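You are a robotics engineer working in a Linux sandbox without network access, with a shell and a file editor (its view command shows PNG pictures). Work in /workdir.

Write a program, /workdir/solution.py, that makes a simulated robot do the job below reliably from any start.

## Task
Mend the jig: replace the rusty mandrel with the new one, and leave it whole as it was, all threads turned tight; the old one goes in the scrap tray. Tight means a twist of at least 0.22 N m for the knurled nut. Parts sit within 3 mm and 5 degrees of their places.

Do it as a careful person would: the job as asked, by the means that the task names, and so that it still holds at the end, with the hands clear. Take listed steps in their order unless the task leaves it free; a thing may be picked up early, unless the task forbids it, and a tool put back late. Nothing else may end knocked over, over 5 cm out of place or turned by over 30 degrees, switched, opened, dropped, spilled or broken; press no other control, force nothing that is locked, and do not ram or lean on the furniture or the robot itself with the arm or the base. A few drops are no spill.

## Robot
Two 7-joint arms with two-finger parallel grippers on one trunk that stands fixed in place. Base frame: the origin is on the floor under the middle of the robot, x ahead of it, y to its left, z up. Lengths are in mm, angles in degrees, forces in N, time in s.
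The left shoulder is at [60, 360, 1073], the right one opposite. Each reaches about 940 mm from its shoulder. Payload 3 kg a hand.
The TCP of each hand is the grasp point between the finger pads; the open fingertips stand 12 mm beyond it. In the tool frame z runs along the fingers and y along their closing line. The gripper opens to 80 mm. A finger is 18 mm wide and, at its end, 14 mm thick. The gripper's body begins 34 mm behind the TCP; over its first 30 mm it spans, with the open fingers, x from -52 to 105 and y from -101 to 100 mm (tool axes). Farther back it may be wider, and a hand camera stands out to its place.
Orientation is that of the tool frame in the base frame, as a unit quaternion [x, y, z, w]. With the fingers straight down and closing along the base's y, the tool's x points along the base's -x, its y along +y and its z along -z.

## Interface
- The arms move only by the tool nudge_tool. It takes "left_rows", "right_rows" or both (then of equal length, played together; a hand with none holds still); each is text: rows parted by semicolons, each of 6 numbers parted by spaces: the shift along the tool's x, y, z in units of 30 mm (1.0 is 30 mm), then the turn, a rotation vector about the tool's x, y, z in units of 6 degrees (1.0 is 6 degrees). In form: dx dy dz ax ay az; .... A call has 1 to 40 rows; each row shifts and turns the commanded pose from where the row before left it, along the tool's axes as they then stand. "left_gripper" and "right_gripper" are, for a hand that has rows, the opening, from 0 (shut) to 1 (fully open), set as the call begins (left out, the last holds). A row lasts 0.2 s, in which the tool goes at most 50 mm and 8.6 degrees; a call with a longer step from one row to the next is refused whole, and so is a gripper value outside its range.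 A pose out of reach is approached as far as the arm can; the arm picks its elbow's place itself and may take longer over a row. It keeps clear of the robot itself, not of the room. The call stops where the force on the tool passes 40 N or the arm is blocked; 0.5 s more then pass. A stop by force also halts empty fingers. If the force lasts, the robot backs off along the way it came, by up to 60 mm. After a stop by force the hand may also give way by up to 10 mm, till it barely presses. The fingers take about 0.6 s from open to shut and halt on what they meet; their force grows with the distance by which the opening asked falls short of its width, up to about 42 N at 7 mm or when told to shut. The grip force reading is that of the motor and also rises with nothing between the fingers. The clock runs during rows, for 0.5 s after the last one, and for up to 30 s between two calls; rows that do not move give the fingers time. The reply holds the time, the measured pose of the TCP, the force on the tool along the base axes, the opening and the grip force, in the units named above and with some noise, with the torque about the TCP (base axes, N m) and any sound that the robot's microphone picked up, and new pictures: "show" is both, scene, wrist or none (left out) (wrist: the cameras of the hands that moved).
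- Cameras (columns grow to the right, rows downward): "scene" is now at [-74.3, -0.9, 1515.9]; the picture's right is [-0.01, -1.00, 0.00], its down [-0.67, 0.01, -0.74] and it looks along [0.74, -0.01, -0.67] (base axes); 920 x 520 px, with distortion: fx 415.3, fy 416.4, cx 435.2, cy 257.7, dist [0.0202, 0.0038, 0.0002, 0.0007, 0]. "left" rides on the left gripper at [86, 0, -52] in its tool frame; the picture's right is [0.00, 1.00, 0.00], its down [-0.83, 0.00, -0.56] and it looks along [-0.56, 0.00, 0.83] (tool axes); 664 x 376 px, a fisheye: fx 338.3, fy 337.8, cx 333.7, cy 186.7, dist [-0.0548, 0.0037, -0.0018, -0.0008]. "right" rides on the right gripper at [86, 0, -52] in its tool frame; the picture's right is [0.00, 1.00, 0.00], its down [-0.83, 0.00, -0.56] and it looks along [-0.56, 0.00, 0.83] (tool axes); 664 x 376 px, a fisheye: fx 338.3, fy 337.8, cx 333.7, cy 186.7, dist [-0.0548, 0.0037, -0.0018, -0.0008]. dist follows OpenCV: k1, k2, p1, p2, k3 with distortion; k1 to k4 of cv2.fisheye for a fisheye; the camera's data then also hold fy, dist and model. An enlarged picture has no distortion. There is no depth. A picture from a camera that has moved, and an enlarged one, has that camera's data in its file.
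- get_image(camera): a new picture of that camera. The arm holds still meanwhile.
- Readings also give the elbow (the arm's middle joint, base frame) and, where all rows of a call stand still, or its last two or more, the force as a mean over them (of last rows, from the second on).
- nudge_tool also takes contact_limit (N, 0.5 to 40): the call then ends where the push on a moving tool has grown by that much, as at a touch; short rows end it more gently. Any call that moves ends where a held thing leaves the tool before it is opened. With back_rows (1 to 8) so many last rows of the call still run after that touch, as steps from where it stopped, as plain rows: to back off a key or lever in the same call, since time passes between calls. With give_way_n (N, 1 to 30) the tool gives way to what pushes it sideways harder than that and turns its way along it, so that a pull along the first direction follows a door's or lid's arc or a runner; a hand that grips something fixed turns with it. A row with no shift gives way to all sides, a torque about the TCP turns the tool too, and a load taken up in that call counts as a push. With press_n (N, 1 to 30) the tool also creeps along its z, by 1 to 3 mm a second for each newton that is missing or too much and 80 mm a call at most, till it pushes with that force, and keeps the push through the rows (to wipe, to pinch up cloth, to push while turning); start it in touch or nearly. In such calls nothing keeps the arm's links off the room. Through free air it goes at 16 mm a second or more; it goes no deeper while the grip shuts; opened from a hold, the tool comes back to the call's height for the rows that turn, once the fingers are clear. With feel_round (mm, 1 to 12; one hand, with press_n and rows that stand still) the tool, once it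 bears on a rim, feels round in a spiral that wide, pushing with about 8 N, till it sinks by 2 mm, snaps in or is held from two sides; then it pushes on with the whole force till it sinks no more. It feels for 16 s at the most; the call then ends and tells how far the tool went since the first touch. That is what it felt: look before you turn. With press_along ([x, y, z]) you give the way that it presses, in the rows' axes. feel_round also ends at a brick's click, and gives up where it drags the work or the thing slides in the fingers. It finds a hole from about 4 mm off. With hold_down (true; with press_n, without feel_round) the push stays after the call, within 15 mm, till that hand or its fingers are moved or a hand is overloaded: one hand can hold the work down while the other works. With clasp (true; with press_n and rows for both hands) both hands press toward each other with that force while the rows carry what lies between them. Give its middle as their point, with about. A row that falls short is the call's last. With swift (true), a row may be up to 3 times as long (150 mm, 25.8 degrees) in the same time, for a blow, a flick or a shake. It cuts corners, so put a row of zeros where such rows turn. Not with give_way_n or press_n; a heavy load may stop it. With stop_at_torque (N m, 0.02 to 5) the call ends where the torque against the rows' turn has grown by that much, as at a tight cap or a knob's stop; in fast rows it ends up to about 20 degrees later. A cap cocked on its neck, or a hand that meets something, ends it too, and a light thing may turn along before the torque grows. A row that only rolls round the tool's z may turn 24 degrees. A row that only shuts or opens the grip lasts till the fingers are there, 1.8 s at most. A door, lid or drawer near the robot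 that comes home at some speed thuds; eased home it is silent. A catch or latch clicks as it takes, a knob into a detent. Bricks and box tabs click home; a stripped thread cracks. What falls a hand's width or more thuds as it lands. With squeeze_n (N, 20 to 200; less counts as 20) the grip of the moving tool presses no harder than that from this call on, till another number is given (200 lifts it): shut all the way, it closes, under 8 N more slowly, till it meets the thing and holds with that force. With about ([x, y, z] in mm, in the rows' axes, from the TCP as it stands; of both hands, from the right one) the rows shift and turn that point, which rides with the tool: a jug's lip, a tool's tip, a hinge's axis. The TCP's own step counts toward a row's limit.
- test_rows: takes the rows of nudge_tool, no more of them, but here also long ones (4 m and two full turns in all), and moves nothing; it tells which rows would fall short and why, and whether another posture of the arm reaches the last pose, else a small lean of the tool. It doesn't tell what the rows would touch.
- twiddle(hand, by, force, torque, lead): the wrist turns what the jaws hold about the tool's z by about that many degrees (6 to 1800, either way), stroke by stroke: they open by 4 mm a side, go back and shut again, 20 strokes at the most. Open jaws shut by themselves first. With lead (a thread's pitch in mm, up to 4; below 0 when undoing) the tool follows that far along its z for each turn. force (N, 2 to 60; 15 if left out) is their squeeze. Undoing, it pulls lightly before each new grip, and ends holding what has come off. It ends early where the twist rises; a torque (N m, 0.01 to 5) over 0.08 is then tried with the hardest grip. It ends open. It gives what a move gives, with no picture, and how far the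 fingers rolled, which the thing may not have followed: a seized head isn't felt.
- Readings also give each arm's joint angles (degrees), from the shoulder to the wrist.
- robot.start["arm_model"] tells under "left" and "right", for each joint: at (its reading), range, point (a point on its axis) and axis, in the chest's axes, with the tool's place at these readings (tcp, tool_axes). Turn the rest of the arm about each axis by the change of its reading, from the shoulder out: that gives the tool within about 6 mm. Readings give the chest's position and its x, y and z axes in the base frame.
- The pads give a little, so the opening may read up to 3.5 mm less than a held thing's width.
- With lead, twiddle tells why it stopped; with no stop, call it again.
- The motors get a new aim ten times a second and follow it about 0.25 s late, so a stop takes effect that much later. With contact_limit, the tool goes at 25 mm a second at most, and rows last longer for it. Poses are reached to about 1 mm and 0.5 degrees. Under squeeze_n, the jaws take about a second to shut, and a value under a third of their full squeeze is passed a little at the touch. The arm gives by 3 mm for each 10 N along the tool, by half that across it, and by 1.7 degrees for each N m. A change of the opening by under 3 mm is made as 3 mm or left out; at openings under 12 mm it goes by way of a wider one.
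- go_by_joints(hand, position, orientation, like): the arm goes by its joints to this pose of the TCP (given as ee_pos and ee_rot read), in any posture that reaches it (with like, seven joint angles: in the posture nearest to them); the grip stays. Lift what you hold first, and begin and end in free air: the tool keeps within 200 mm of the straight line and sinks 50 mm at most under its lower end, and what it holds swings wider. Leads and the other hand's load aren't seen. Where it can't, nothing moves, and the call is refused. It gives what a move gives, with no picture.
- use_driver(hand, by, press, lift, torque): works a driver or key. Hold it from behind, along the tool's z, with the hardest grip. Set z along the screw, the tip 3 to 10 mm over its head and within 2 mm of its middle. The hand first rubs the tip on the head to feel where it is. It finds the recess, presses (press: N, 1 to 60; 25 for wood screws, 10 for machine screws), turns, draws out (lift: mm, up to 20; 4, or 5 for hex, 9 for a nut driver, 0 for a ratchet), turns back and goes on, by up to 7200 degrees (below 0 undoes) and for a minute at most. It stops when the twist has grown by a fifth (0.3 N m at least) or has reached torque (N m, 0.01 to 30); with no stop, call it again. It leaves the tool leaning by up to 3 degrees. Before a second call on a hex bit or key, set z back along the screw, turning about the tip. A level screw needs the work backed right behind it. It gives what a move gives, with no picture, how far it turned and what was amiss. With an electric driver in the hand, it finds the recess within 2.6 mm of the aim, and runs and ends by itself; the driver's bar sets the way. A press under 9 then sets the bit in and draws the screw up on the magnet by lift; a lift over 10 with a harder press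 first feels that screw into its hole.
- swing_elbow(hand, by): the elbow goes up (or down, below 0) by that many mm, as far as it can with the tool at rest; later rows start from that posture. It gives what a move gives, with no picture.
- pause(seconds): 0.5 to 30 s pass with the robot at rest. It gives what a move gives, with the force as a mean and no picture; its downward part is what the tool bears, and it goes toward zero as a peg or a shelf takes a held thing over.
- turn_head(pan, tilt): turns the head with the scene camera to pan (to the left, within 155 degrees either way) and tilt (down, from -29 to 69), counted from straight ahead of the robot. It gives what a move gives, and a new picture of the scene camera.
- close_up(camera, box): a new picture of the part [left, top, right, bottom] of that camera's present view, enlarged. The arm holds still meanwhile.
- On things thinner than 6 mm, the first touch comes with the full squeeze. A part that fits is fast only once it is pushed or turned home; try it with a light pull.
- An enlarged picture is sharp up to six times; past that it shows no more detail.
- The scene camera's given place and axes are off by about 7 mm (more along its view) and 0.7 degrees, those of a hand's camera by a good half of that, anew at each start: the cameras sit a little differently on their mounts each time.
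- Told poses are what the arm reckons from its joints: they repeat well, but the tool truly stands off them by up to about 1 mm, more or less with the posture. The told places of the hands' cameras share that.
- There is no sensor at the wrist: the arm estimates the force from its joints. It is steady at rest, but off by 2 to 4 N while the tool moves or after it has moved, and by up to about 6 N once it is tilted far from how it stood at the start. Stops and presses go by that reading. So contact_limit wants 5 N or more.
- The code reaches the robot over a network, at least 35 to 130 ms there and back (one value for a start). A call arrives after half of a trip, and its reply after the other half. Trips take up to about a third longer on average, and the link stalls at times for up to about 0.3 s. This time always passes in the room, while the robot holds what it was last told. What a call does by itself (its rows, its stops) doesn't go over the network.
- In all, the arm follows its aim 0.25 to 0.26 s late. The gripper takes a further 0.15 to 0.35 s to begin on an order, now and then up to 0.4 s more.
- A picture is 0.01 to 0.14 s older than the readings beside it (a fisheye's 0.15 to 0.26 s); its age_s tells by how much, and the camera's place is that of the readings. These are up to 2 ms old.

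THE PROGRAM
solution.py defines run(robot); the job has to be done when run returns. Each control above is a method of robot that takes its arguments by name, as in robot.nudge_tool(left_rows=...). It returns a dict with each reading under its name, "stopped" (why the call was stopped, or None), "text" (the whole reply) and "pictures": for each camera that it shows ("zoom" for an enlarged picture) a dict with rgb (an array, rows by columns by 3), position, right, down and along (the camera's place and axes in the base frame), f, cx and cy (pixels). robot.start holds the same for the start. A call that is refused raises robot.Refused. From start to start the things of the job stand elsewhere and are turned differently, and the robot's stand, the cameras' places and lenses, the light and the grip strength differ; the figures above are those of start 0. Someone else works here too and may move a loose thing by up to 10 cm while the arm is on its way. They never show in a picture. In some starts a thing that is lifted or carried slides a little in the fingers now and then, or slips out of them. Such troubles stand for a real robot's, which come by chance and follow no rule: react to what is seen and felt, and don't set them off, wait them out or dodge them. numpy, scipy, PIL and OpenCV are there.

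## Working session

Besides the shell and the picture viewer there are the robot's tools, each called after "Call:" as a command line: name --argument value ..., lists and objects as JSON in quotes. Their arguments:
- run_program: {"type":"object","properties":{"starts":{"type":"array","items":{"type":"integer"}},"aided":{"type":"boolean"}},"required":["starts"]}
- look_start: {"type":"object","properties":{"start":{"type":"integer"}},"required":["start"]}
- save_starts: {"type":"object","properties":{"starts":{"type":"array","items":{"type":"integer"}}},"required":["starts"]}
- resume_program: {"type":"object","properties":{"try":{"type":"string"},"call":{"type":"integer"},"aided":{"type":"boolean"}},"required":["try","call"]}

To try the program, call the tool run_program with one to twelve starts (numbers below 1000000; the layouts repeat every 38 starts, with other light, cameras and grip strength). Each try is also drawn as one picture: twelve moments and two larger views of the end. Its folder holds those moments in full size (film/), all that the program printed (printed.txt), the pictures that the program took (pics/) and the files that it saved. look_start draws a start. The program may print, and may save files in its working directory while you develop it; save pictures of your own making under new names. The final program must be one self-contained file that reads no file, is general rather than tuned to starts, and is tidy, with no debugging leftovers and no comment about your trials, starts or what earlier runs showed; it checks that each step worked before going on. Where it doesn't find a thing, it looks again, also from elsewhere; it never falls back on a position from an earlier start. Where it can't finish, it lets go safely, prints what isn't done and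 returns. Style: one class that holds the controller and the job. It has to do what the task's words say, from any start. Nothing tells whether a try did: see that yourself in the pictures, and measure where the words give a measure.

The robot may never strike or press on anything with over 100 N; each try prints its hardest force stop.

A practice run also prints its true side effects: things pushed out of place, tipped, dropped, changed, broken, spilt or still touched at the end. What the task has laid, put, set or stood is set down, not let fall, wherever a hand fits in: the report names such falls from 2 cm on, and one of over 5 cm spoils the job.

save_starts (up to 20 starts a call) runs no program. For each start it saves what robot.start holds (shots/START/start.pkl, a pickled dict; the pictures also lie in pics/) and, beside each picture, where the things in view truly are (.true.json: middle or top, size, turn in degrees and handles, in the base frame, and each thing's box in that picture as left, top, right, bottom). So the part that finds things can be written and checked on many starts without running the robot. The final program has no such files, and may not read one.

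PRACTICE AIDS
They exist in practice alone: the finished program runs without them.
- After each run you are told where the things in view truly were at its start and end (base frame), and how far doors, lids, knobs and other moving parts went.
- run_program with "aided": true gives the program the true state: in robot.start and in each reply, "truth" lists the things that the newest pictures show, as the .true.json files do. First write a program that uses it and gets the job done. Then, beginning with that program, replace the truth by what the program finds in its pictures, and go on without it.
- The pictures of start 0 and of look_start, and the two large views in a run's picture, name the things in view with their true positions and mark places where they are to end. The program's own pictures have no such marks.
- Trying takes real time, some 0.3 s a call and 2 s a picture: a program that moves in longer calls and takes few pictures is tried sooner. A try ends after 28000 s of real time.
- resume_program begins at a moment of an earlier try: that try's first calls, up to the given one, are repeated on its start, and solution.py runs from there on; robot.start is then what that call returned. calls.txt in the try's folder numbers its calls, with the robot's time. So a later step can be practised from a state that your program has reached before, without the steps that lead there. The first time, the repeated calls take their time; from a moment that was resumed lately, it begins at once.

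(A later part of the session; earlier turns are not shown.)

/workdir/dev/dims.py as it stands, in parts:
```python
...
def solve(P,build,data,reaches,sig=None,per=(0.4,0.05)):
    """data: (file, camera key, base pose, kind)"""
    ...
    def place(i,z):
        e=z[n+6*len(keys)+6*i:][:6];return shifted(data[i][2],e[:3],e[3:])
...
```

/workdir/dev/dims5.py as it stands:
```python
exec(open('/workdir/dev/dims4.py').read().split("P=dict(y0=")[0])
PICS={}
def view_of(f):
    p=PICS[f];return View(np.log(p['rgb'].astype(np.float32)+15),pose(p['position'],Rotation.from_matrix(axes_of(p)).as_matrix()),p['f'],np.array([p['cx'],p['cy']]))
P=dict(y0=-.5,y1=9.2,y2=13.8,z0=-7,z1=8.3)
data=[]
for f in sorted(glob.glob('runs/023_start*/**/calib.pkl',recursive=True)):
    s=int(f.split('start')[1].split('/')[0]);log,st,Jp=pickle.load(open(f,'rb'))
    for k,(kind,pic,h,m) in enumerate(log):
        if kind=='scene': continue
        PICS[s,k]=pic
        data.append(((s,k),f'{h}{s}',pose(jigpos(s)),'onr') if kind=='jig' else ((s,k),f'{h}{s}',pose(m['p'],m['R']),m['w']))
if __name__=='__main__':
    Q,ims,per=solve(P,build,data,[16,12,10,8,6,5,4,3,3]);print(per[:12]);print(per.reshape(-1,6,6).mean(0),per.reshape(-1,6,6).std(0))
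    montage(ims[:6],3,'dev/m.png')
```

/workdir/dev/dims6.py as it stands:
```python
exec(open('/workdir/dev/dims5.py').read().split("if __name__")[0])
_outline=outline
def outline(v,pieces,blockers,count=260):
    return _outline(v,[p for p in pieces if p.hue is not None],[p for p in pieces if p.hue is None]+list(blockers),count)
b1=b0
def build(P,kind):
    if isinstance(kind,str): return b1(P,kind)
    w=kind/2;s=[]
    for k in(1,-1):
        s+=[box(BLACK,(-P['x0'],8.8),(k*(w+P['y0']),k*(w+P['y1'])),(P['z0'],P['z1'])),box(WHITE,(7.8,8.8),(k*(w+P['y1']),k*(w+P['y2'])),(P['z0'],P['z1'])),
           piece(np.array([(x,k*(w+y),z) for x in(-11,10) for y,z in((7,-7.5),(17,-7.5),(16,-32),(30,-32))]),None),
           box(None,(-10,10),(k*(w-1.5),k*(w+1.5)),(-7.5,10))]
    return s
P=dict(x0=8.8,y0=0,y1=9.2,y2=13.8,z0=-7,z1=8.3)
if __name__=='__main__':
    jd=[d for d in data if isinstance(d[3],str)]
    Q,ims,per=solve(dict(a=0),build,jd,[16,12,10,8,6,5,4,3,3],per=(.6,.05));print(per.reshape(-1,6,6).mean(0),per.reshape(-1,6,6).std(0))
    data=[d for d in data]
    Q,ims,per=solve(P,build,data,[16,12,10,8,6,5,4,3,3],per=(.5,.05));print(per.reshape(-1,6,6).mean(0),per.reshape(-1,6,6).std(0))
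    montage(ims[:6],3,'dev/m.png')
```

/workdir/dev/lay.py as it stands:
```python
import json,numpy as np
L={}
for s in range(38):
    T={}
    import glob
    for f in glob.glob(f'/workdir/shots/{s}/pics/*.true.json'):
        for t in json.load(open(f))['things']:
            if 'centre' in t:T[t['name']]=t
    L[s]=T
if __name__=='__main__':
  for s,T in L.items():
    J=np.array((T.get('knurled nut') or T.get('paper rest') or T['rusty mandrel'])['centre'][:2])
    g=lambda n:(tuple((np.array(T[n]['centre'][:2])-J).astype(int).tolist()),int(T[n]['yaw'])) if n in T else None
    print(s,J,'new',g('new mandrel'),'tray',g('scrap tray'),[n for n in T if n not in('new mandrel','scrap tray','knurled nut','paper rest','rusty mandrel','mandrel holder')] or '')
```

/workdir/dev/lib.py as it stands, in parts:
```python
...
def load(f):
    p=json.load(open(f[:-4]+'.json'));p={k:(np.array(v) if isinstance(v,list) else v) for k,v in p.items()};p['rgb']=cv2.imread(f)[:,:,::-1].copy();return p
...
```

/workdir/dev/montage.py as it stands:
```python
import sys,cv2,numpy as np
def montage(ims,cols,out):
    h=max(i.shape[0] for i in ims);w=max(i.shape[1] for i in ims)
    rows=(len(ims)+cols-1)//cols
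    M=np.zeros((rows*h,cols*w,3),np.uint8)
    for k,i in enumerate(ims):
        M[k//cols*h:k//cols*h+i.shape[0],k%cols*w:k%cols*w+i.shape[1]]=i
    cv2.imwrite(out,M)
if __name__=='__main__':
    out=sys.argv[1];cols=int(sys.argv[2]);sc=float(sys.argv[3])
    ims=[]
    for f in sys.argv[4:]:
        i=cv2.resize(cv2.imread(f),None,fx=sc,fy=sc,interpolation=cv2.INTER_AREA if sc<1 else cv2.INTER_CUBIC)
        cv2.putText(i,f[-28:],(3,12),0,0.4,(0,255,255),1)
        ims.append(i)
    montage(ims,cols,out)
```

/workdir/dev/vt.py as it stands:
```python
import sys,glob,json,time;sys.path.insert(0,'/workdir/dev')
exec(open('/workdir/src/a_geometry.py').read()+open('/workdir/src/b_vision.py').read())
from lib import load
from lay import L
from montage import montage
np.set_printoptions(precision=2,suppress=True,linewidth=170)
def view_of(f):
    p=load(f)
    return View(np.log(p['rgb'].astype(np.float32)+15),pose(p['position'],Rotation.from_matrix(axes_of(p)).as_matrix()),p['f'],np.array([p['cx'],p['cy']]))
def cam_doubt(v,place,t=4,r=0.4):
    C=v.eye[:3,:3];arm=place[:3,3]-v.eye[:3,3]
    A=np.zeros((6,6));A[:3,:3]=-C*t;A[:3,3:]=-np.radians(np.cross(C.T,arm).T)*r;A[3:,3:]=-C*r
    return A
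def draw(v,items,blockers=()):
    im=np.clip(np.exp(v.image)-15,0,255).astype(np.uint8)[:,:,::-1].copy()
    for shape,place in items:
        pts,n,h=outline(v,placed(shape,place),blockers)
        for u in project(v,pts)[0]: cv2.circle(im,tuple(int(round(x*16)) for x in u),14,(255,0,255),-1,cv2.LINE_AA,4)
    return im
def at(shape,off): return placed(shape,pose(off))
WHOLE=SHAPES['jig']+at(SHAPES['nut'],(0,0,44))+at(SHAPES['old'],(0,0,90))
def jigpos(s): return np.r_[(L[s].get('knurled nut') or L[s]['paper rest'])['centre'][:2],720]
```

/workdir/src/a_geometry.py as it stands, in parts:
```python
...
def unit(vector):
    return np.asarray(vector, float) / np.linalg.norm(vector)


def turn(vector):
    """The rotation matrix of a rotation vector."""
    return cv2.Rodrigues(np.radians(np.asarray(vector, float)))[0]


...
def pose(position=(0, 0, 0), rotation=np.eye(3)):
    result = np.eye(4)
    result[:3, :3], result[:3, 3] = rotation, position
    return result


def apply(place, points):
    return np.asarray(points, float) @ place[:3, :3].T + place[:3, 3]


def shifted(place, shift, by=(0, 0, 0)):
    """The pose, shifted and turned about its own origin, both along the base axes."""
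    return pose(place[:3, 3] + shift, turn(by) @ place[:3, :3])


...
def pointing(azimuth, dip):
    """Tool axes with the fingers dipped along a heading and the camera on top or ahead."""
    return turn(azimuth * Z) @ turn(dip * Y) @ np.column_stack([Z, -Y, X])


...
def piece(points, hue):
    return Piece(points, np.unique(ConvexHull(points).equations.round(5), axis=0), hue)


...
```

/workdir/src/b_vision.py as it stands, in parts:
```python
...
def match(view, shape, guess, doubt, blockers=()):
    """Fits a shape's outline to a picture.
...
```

```bash
cd /workdir && cat > dev/dims7.py <<'EOF'
exec(open('/workdir/dev/dims6.py').read().split("if __name__")[0])
def build(P,kind):
    if isinstance(kind,str): return b1(P,kind)
    w=kind/2;s=[]
    for k in(1,-1):
        s+=[box(BLACK,(-P['x0'],P['x1']),(k*(w+P['y0']),k*(w+P['y1'])),(P['z0'],P['z1'])),box(WHITE,(P['x1']-1,P['x1']),(k*(w+P['y1']),k*(w+P['y2'])),(P['z0'],P['z1'])),
           piece(np.array([(x,k*(w+y),z) for x in(-12,11) for y,z in((7,-6),(17,-6),(16,-32),(30,-32))]),None),
           box(None,(-12,11),(k*(w-1.5),k*(w+1.5)),(-6,11))]
    return s
P=dict(x0=10,x1=10,y0=0,y1=9.4,y2=14.3,z0=-5.5,z1=9)
data=[(a,b,shifted(c,(-.2,-.7,0)) if isinstance(d,str) else c,d) for a,b,c,d in data]
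Q,ims,per=solve(P,build,data,[16,12,10,8,6,5,4,3,3],per=(.5,.05));print(per.reshape(-1,6,6).mean(0),per.reshape(-1,6,6).std(0))
montage([i[300:] for i in (ims[2],ims[3],ims[5],ims[14],ims[15],ims[17])],3,'dev/m.png')
# finger-only calibration, then the jig as it appears
for key in sorted({d[1] for d in data}):
    D=[d for d in data if d[1]==key]
    for use in ([2],[3],[2,3]):
        c=np.zeros(6);S=np.diag([2.5,2.5,4,.3,.3,.3])
        for u in use:
            d=D[u];v=view_of(d[0]);v=v._replace(eye=v.eye@pose(c[:3],turn(c[3:])))
            m=match(v,build(Q,d[3]),d[2],cam_doubt(v,d[2],1,1)@S);c=c+S@m.weights;S=S@np.linalg.cholesky(m.spread)
        out=[]
        for u in(0,1,4):
            d=D[u];v=view_of(d[0]);v=v._replace(eye=v.eye@pose(c[:3],turn(c[3:])))
            m2=match(v,build(Q,'onr'),d[2],np.diag([5,5,5,.3,.3,2]));out+=[(m2.place[:3,3]-d[2][:3,3]).round(1)]
        print(key,use,round(m.quality,2),c,*out)
EOF
time python dev/dims7.py | tail -54
```

```text
Traceback (most recent call last):
  File "/workdir/dev/dims7.py", line 1, in <module>
    exec(open('/workdir/dev/dims6.py').read().split("if __name__")[0])
    ~~~~^^^^^^^^^^^^^^^^^^^^^^^^^^^^^^^^^^^^^^^^^^^^^^^^^^^^^^^^^^^^^^
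  File "<string>", line 1
    exec(open('/workdir/dev/dims5.py').read().split("
                                                    ^
SyntaxError: unterminated string literal (detected at line 1)

real	0m0.034s
user	0m0.034s
sys	0m0.000s
```

View /workdir/dev/m.png

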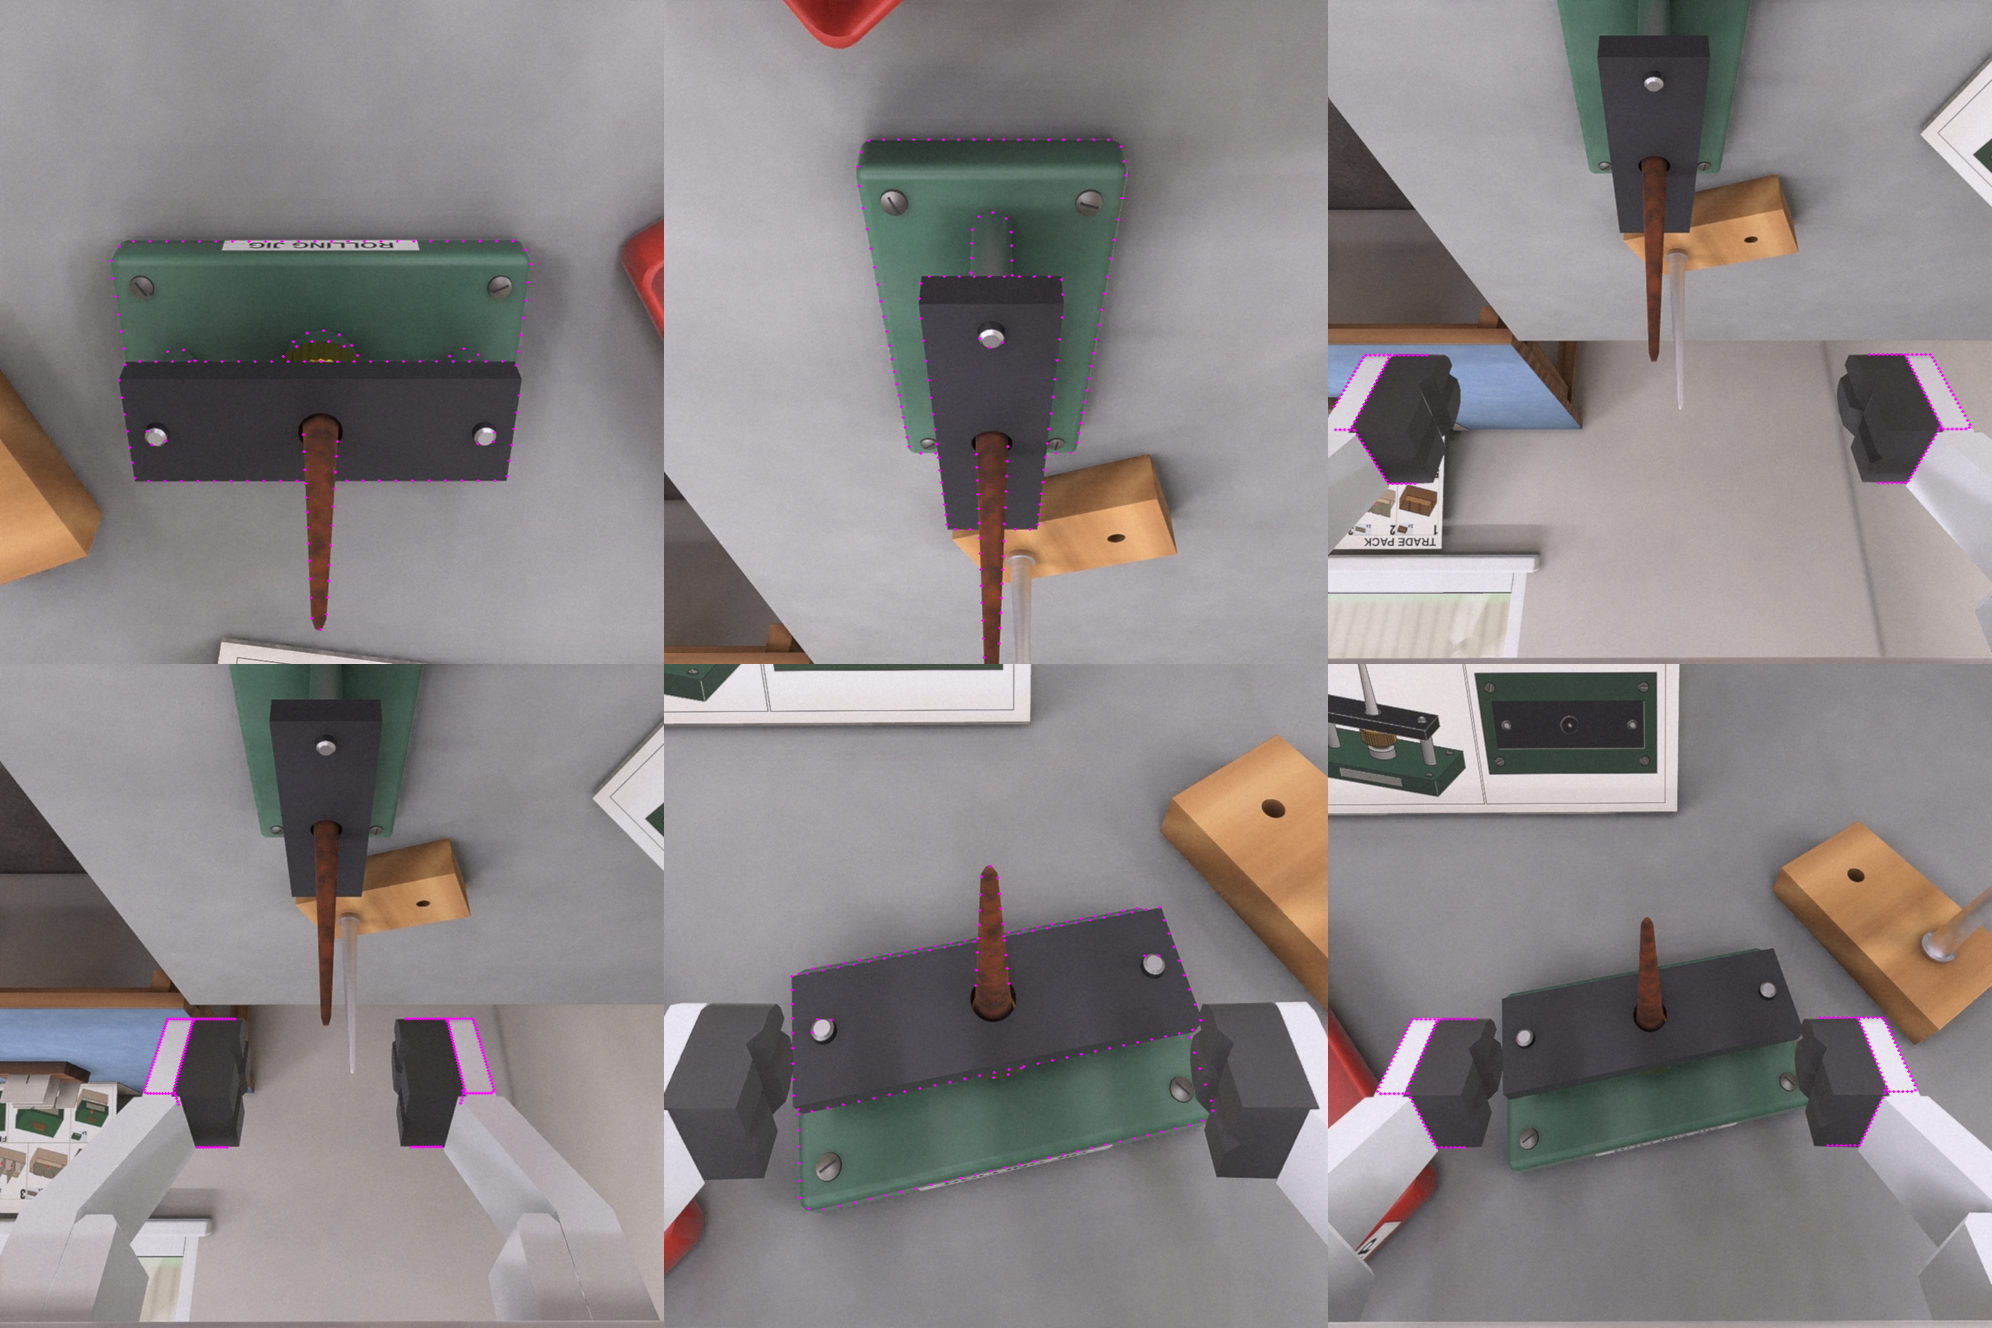

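```bash
cd /workdir && sed -i '1s/.*/exec(open("\/workdir\/dev\/dims6.py").read().rsplit("if __name__",1)[0])/' dev/dims7.py && time python dev/dims7.py | tail -53
```

```text
[[0.0016, -0.8279, -0.5608, 85.4], [1.0, 0.003, -0.0016, 0.4], [0.0031, -0.5608, 0.828, -52.1], [0.0, 0.0, 0.0, 1.0]]
{'x0': 6.99, 'x1': 9.28, 'y0': -0.22, 'y1': 9.52, 'y2': 14.48, 'z0': -6.28, 'z1': 9.57} med 0.2622331106515136
left0 [ 0.87 -2.4   0.21  0.03  0.27  0.  ]
left1 [ 0.02 -2.34  0.81  0.05 -0.17  0.08]
left16 [-0.71 -2.62  1.82  0.1  -0.38  0.18]
left23 [-0.28  1.65  1.86 -0.04  0.37  0.2 ]
[[-0.08 -0.26 -0.02  0.01  0.   -0.  ]
 [ 0.03 -0.02 -0.01  0.    0.01 -0.  ]
 [-0.08 -0.18 -0.01 -0.    0.    0.  ]
 [-0.03 -0.15 -0.05  0.    0.    0.  ]
 [-0.08 -0.08 -0.14  0.   -0.02 -0.  ]
 [-0.08 -0.15 -0.05 -0.    0.    0.  ]] [[0.62 0.76 0.35 0.03 0.01 0.  ]
 [0.29 0.55 0.49 0.01 0.01 0.01]
 [0.41 0.31 0.27 0.   0.01 0.01]
 [0.44 0.32 0.28 0.   0.01 0.  ]
 [0.53 0.58 0.38 0.01 0.01 0.  ]
 [0.54 0.73 0.5  0.01 0.   0.03]]
left0 [2] 0.95 [ 1.07 -2.38  0.13  0.11  0.1   0.11] [ 0.2 -1.7  0.7] [0.1 0.4 0.6] [1.5 0.3 1. ]
left0 [3] 0.98 [ 0.97 -2.4   0.18  0.05  0.06  0.17] [ 0.5 -2.   0.8] [-0.1  0.2  0.7] [1.3 0.8 0.9]
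left0 [2, 3] 1.0 [ 0.31 -2.41  0.12  0.08  0.41 -0.03] [ 0.3 -0.8  0.8] [0.6 0.3 0.7] [ 1.2 -0.5  0.9]
left1 [2] 0.89 [ 0.12 -1.63  0.82  0.15 -0.09  0.04] [-0.2  0.8 -0.2] [ 0.4 -0.2  0.4] [-0.5 -1.  -0.7]
left1 [3] 0.97 [ 0.07 -1.72  0.81  0.07 -0.07  0.03] [0.1 0.9 0. ] [ 0.5 -0.4  0.6] [-0.8 -1.  -0.7]
left1 [2, 3] 0.98 [ 0.11 -1.61  0.79  0.15 -0.08  0.04] [-0.2  0.9 -0.1] [ 0.4 -0.2  0.4] [-0.5 -1.  -0.7]
left16 [2] 0.98 [-0.35 -2.51  1.13  0.13 -0.17  0.05] [-1.2  1.5  0.7] [0.8 0.4 0.5] [-1.3 -2.4  0.9]
left16 [3] 1.0 [-0.28 -2.61  1.11  0.09 -0.09  0.08] [-1.1  2.   0.8] [1.3 0.4 0.6] [-1.5 -2.7  1. ]
left16 [2, 3] 1.0 [ 0.35 -2.56  1.13  0.11 -0.45  0.2 ] [-1.2  0.7  0.8] [0.4 0.4 0.5] [-1.2 -1.5  1.1]
left23 [2] 0.94 [0.17 1.26 1.92 0.04 0.08 0.34] [-0.4 -1.9 -0.2] [-0.5  0.2 -0.3] [1.7 0.8 0.9]
left23 [3] 0.96 [-0.03  1.14  1.7   0.02  0.1   0.24] [-0.6 -2.1 -0. ] [-0.8  0.4 -0.1] [1.6 0.8 1.1]
left23 [2, 3] 0.95 [-0.21  1.23  1.86  0.03  0.24  0.27] [-0.5 -1.5 -0.2] [-0.3  0.3 -0.2] [1.6 0.4 1. ]
left4 [2] 0.8 [ 1.01  1.69 -9.92 -0.11 -0.11 -0.18] [-3.9 -0.9 -0.7] [-0.2  0.6 -1.2] [ 1.  -1.5  0.7]
left4 [3] 0.93 [ 0.84  1.65 -9.89 -0.14 -0.08 -0.11] [-3.7 -0.8 -0.6] [-0.1  0.5 -1.1] [ 0.9 -1.4  0.7]
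left4 [2, 3] 0.93 [ 0.58  1.61 -9.89 -0.15  0.05 -0.25] [-3.8 -0.5 -0.7] [ 0.1  0.5 -1.1] [ 0.8 -2.   0.7]
left9 [2] 0.98 [-3.96  0.14  0.29  0.07 -0.21  0.18] [ 1.2  0.1 -0.3] [-0.1  1.2 -1.8] [ 0.5  1.4 -1.5]
left9 [3] 0.95 [-4.18  0.15  0.14  0.08 -0.11  0.1 ] [ 1.1  0.4 -0.2] [ 0.1  1.3 -1.8] [ 0.5  0.9 -1.3]
left9 [2, 3] 0.96 [-3.93  0.2   0.22  0.11 -0.23  0.18] [ 1.1  0.1 -0.3] [-0.1  1.3 -1.9] [ 0.7  1.3 -1.4]
right0 [2] 0.9 [ 3.17 -0.5   6.9   0.04  0.16  0.32] [-1.7 -0.6 -1.2] [-0.1 -1.5 -0.6] [ 1.3 -1.1 -0.5]
right0 [3] 0.88 [ 3.09 -0.53  6.86  0.04  0.21  0.27] [-1.7 -0.4 -1.2] [-0.2 -1.6 -0.6] [ 1.3 -1.3 -0.5]
right0 [2, 3] 0.91 [ 3.41 -0.51  6.91  0.04  0.07  0.38] [-1.7 -0.8 -1.2] [ 0.  -1.5 -0.6] [ 1.4 -0.8 -0.6]
right1 [2] 0.93 [-0.01 -7.09 -1.95  0.16 -0.04  0.01] [-2.   2.2 -0.1] [-0.3 -1.4 -0.5] [ 2.  -0.5  0.8]
right1 [3] 0.89 [ 0.07 -7.19 -2.12  0.16 -0.    0.05] [-2.2  2.5  0. ] [-0.6 -1.5 -0.5] [ 1.9 -0.6  1. ]
right1 [2, 3] 0.88 [ 0.49 -7.17 -1.97  0.12 -0.24  0.12] [-1.9  1.6 -0. ] [-0.  -1.3 -0.4] [2.  0.2 0.8]
right16 [2] 0.76 [-0.81 -1.73 -3.38  0.01  0.01 -0.02] [-0.7 -1.  -0.3] [ 0.1 -0.7 -0.9] [ 0.1  0.5 -0.1]
right16 [3] 0.9 [-0.77 -1.84 -3.56  0.    0.01  0.01] [-0.9 -0.9 -0.2] [ 0.1 -0.9 -0.9] [ 0.1  0.6 -0. ]
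right16 [2, 3] 0.89 [-0.79 -1.77 -3.43  0.01  0.   -0.01] [-0.8 -1.  -0.3] [ 0.1 -0.7 -0.9] [ 0.1  0.6 -0.1]
right23 [2] 1.0 [1.53 0.42 4.51 0.04 0.23 0.07] [ 1.  -1.3 -0.5] [-0.1  0.4  0.5] [-0.7 -0.3 -1.9]
right23 [3] 0.98 [1.76 0.32 4.29 0.05 0.19 0.13] [ 0.7 -1.2 -0.3] [-0.2  0.1  0.5] [-0.7 -0.2 -1.7]
right23 [2, 3] 0.98 [1.95 0.35 4.5  0.01 0.07 0.16] [ 1.  -1.7 -0.4] [0.1 0.5 0.6] [-0.7  0.2 -1.9]
right4 [2] 0.89 [-3.89  5.51 -7.88 -0.12  0.05  0.3 ] [0.1 0.2 0.1] [0.1 1.8 1.6] [0.1 1.2 0. ]
right4 [3] 0.85 [-3.82  5.35 -8.2  -0.15  0.03  0.3 ] [-0.1  0.2  0.4] [0.1 1.6 1.7] [-0.1  1.3  0.4]
right4 [2, 3] 0.86 [-3.88  5.73 -8.06  0.03  0.06  0.31] [-0.6  0.3  0.1] [0.  1.3 1.4] [0.5 1.1 0.2]
right9 [2] 0.66 [ 3.86 -5.68 -9.09  0.1   0.04  0.22] [-11.5  -6.8   4.7] [  6.1 -13.1   0.2] [ 0.6  7.1 11.8]
right9 [3] 0.86 [ 9.58  0.71  2.26 -0.04  0.24 -0.08] [ 0.9 -0.2 -0.8] [-0.1  0.4 -0.3] [-0.  -0.1 -1.3]
right9 [2, 3] 0.09 [ 3.84 -5.7  -9.09  0.09  0.06  0.23] [-11.5  -6.8   4.7] [  6.  -13.1   0.2] [ 0.6  7.1 11.9]
real	0m34.830s
user	0m40.567s
sys	0m1.483s
```

```bash
cd /workdir && cat > src/c_arm.py <<'EOF'


Arm = namedtuple("Arm", "at limits points axes tool")


def arm_of(start, hand):
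    model = start["arm_model"][hand]
    chest = pose(start["chest position"], np.transpose(start["chest axes"]))
    axes = np.array([unit(chest[:3, :3] @ axis) for axis in model["axis"]])
    tool = pose(model["tcp"], Rotation.from_matrix(np.transpose(model["tool_axes"])).as_matrix())
    return Arm(np.array(model["at"]), np.array(model["range"]), apply(chest, model["point"]),
               axes, chest @ tool)


def forward(arm, joints):
    """The tool's poses for rows of joint angles, and how each joint shifts and turns it."""
    chain, points, axes = np.tile(np.eye(4), (len(joints), 1, 1)), [], []
    for point, axis, change in zip(arm.points, arm.axes, np.radians(joints - arm.at).T):
        points.append(chain[:, :3, :3] @ point + chain[:, :3, 3])
        axes.append(chain[:, :3, :3] @ axis)
        link = np.tile(np.eye(4), (len(joints), 1, 1))
        link[:, :3, :3] = Rotation.from_rotvec(np.outer(change, axis)).as_matrix()
        link[:, :3, 3] = point - link[:, :3, :3] @ point
        chain = chain @ link
    tools, points, axes = chain @ arm.tool, np.stack(points, 1), np.stack(axes, 1)
    return tools, np.concatenate([np.cross(axes, tools[:, None, :3, 3] - points) / 300, axes], 2)


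def inverse(arm, goal, joints, rounds):
    """Leads rows of joint angles to a pose. Also gives the degrees left to the nearest limit."""
    middle, half = arm.limits.mean(axis=1), np.ptp(arm.limits, axis=1) / 2
    for k in range(rounds + 4):
        tools, slopes = forward(arm, joints)
        turns = Rotation.from_matrix(goal[..., :3, :3] @ tools[:, :3, :3].transpose(0, 2, 1))
        miss = np.hstack([(goal[..., :3, 3] - tools[:, :3, 3]) / 300, turns.as_rotvec()])
        step = -0.25 * ((joints - middle) / half) ** 5 * (k < rounds)
        left = miss - np.einsum("nji,nj->ni", slopes, step)
        square = slopes.transpose(0, 2, 1) @ slopes + 1e-3 * np.eye(6)
        step += (slopes @ np.linalg.solve(square, left[..., None]))[..., 0]
        step /= np.maximum(1, np.abs(step).max(axis=1, keepdims=True) / 0.35)
        joints = np.clip(joints + np.degrees(step), *arm.limits.T)
    slack = (half - np.abs(joints - middle)).min(axis=1)
    return joints, np.where(np.linalg.norm(miss, axis=1) < 0.005, slack, -1)
EOF
cat > dev/k5.py <<'EOF'
exec(open('/workdir/dev/vt.py').read()+open('/workdir/src/c_arm.py').read())
import pickle
log,st,J=pickle.load(open('runs/023_start9/calib.pkl','rb'))
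A={h:arm_of(st,h) for h in('left','right')}
for kind,pic,h,m in log:
    if kind=='jig':
        q,s=inverse(A[h],pose(m['p'],m['R']),np.array([m['q']]),30);print(h,np.round(m['q']),q.round(),s.round())
SEEDS=np.array([[20,40,0,90,a,b,c] for a,b in((0,60),(-130,40),(130,40)) for c in(-150,-45,60)],float)
def show(h,p,R,tag):
    t=time.time();q,s=inverse(A[h],pose(p,R),SEEDS,25);k=s.argmax();print(h,tag,s.round().astype(int),q[k].round().astype(int),round(time.time()-t,3))
for az in(-40,-30,-20,-11,0,10): show('left',[782,-80,767],pointing(az,20),f'nut {az}')
for az in(-30,-20,-10,0,10,20,30,45): show('right',[782,-80,818],pointing(az,20),f'mand {az}')
for dip in(0,10,45): show('right',[782,-80,818],pointing(-10,dip),f'dip {dip}');show('left',[782,-80,818],pointing(-11,dip),f'dip {dip}')
show('left',[785,-32,791],pointing(90,112),'rest');show('left',[785,-32,910],pointing(90,112),'rest up');show('right',[785,-78,791],pointing(-90,112),'rest')
show('left',[782,-80,895],pointing(-11,20),'nut up')
for h,y in(('left',60),('right',-60)): show(h,[600,y,1020],pointing(-11,20),'stage')
show('left',[450,380,1020],pointing(180,90),'park');show('right',[450,-380,1020],pointing(180,90),'park')
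EOF
python dev/k5.py
```

```text
left [32. 62.  5. 37. -4. 82. 34.] [[32. 62.  3. 37. -2. 82. 34.]] [31.]
left [  6.  60.  28.  59.  -4.  57. -68.] [[  8.  59.  26.  59.  -1.  57. -69.]] [40.]
left [   9.   50.   32.   90. -139.   41.  -51.] [[  26.   46.   10.   88. -134.   33.  -41.]] [30.]
right [17. 37.  8. 81. -5. 63. 26.] [[18. 37.  7. 81. -4. 63. 25.]] [62.]
right [-12.  50.  32.  78.  -2.  53. -79.] [[-11.  49.  31.  79.  -1.  53. -79.]] [50.]
right [  10.   38.   22.  105. -124.   51.  -43.] [[  21.   36.    8.  104. -121.   46.  -39.]] [43.]
left nut -40 [ 2 -1 -1 -1 -1 -1 -1 10  9] [ 20  75  19  54 154  15   3] 0.009
left nut -30 [ 1 -1 -1 -1 -1 -1 -1 -1 -1] [  44   90  -30   56    3  -32 -150] 0.009
left nut -20 [ 3 20 -1 14 17 19 -1 -1 -1] [  48   78  -30   52 -144   13   -1] 0.009
left nut -11 [-1 21 -1 27 26 24 -1 -1 -1] [  36   72   -6   59 -130   26  -33] 0.009
left nut 0 [ 4 23 -1 27 26 26 -1 -1 -1] [  36   72   -2   60 -115   35  -44] 0.009
left nut 10 [14 22 -1 24 24 24  6 -1 -1] [  36   75    2   56 -105   46  -52] 0.009
right mand -30 [27 39 -1 42 43 42 13 -1 -1] [ 32  56  -3  82 -97  54 -44] 0.009
right mand -20 [17 39 -1 45 45 44  5 -1 -1] [  24   54    5   87 -113   50  -41] 0.009
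right mand -10 [ 6 37 -1 39 43 44 -1 -1  4] [  43   55  -23   87 -116   31  -26] 0.009
right mand 0 [ 7 30 -1 23 26 28 -1 -1 -1] [  51   59  -35   85 -134   21   -4] 0.009
right mand 10 [-1  6 -1  5  6  7 -1 -1 -1] [  35   52  -15   88 -157   28   -4] 0.009
right mand 20 [-1 -1 -1 -1 -1 -1 -1 -1 -1] [  46   73  -36   93    0  -33 -143] 0.009
right mand 30 [-1 -1  2 -1 -1 -1 -1  2  2] [ 23  51  -3  89 162  31  15] 0.009
right mand 45 [-1 -1 37 -1 -1 -1 -1 34 31] [-13  62  41  84 127  18   5] 0.009
right dip 0 [-1 30 -1 33 39 37 -1 -1 -1] [  46   60  -21   89 -125   55  -14] 0.009
left dip 0 [-1 21 -1 26 28 25 -1  0  0] [  55   71  -30   69 -132   41   -7] 0.009
right dip 10 [-1 33 -1 34 40 41 -1 -1 -1] [  48   58  -26   88 -120   41  -17] 0.009
left dip 10 [-1 24 -1 26 32 29 -1 -1 -1] [  49   67  -23   67 -132   31  -16] 0.009
right dip 45 [35 46 -1 47 48 47 34 -1 -1] [ 18  51   4  86 -87  23 -73] 0.009
left dip 45 [34 35 -1 33 34 35 29 -1 -1] [  31   64   -3   67  -62   13 -104] 0.009
left rest [25 25 22 -1 22 20 24 24 -1] [ 25  74  -1  44  25  55 -78] 0.009
left rest up [38 38 35 -1 34 31 37 36 -1] [ 26  61  -2  50  25  62 -76] 0.009
right rest [38 37 33 -1 32 28 37 36 -1] [ 19  61  -1  67  30  49 -91] 0.009
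left nut up [17 38 -1 35 39 41  3 -1 15] [  46   58  -22   69 -120   16  -34] 0.009
left stage [-1 23 -1 24 23 23 -1 -1 -1] [   9    7   22  129 -140   31  -31] 0.009
right stage [46 46 -1 45 46 46 -1 -1 -1] [  78   11  -42  128 -105   41  -42] 0.009
left park [23 23 23 -1 23 23 23 23 23] [ 13 -25 -16 151  -8  53   4] 0.009
right park [23 23 23 -1 23 23 23 23 23] [ 13 -25 -16 151  -8  53   4] 0.009
```

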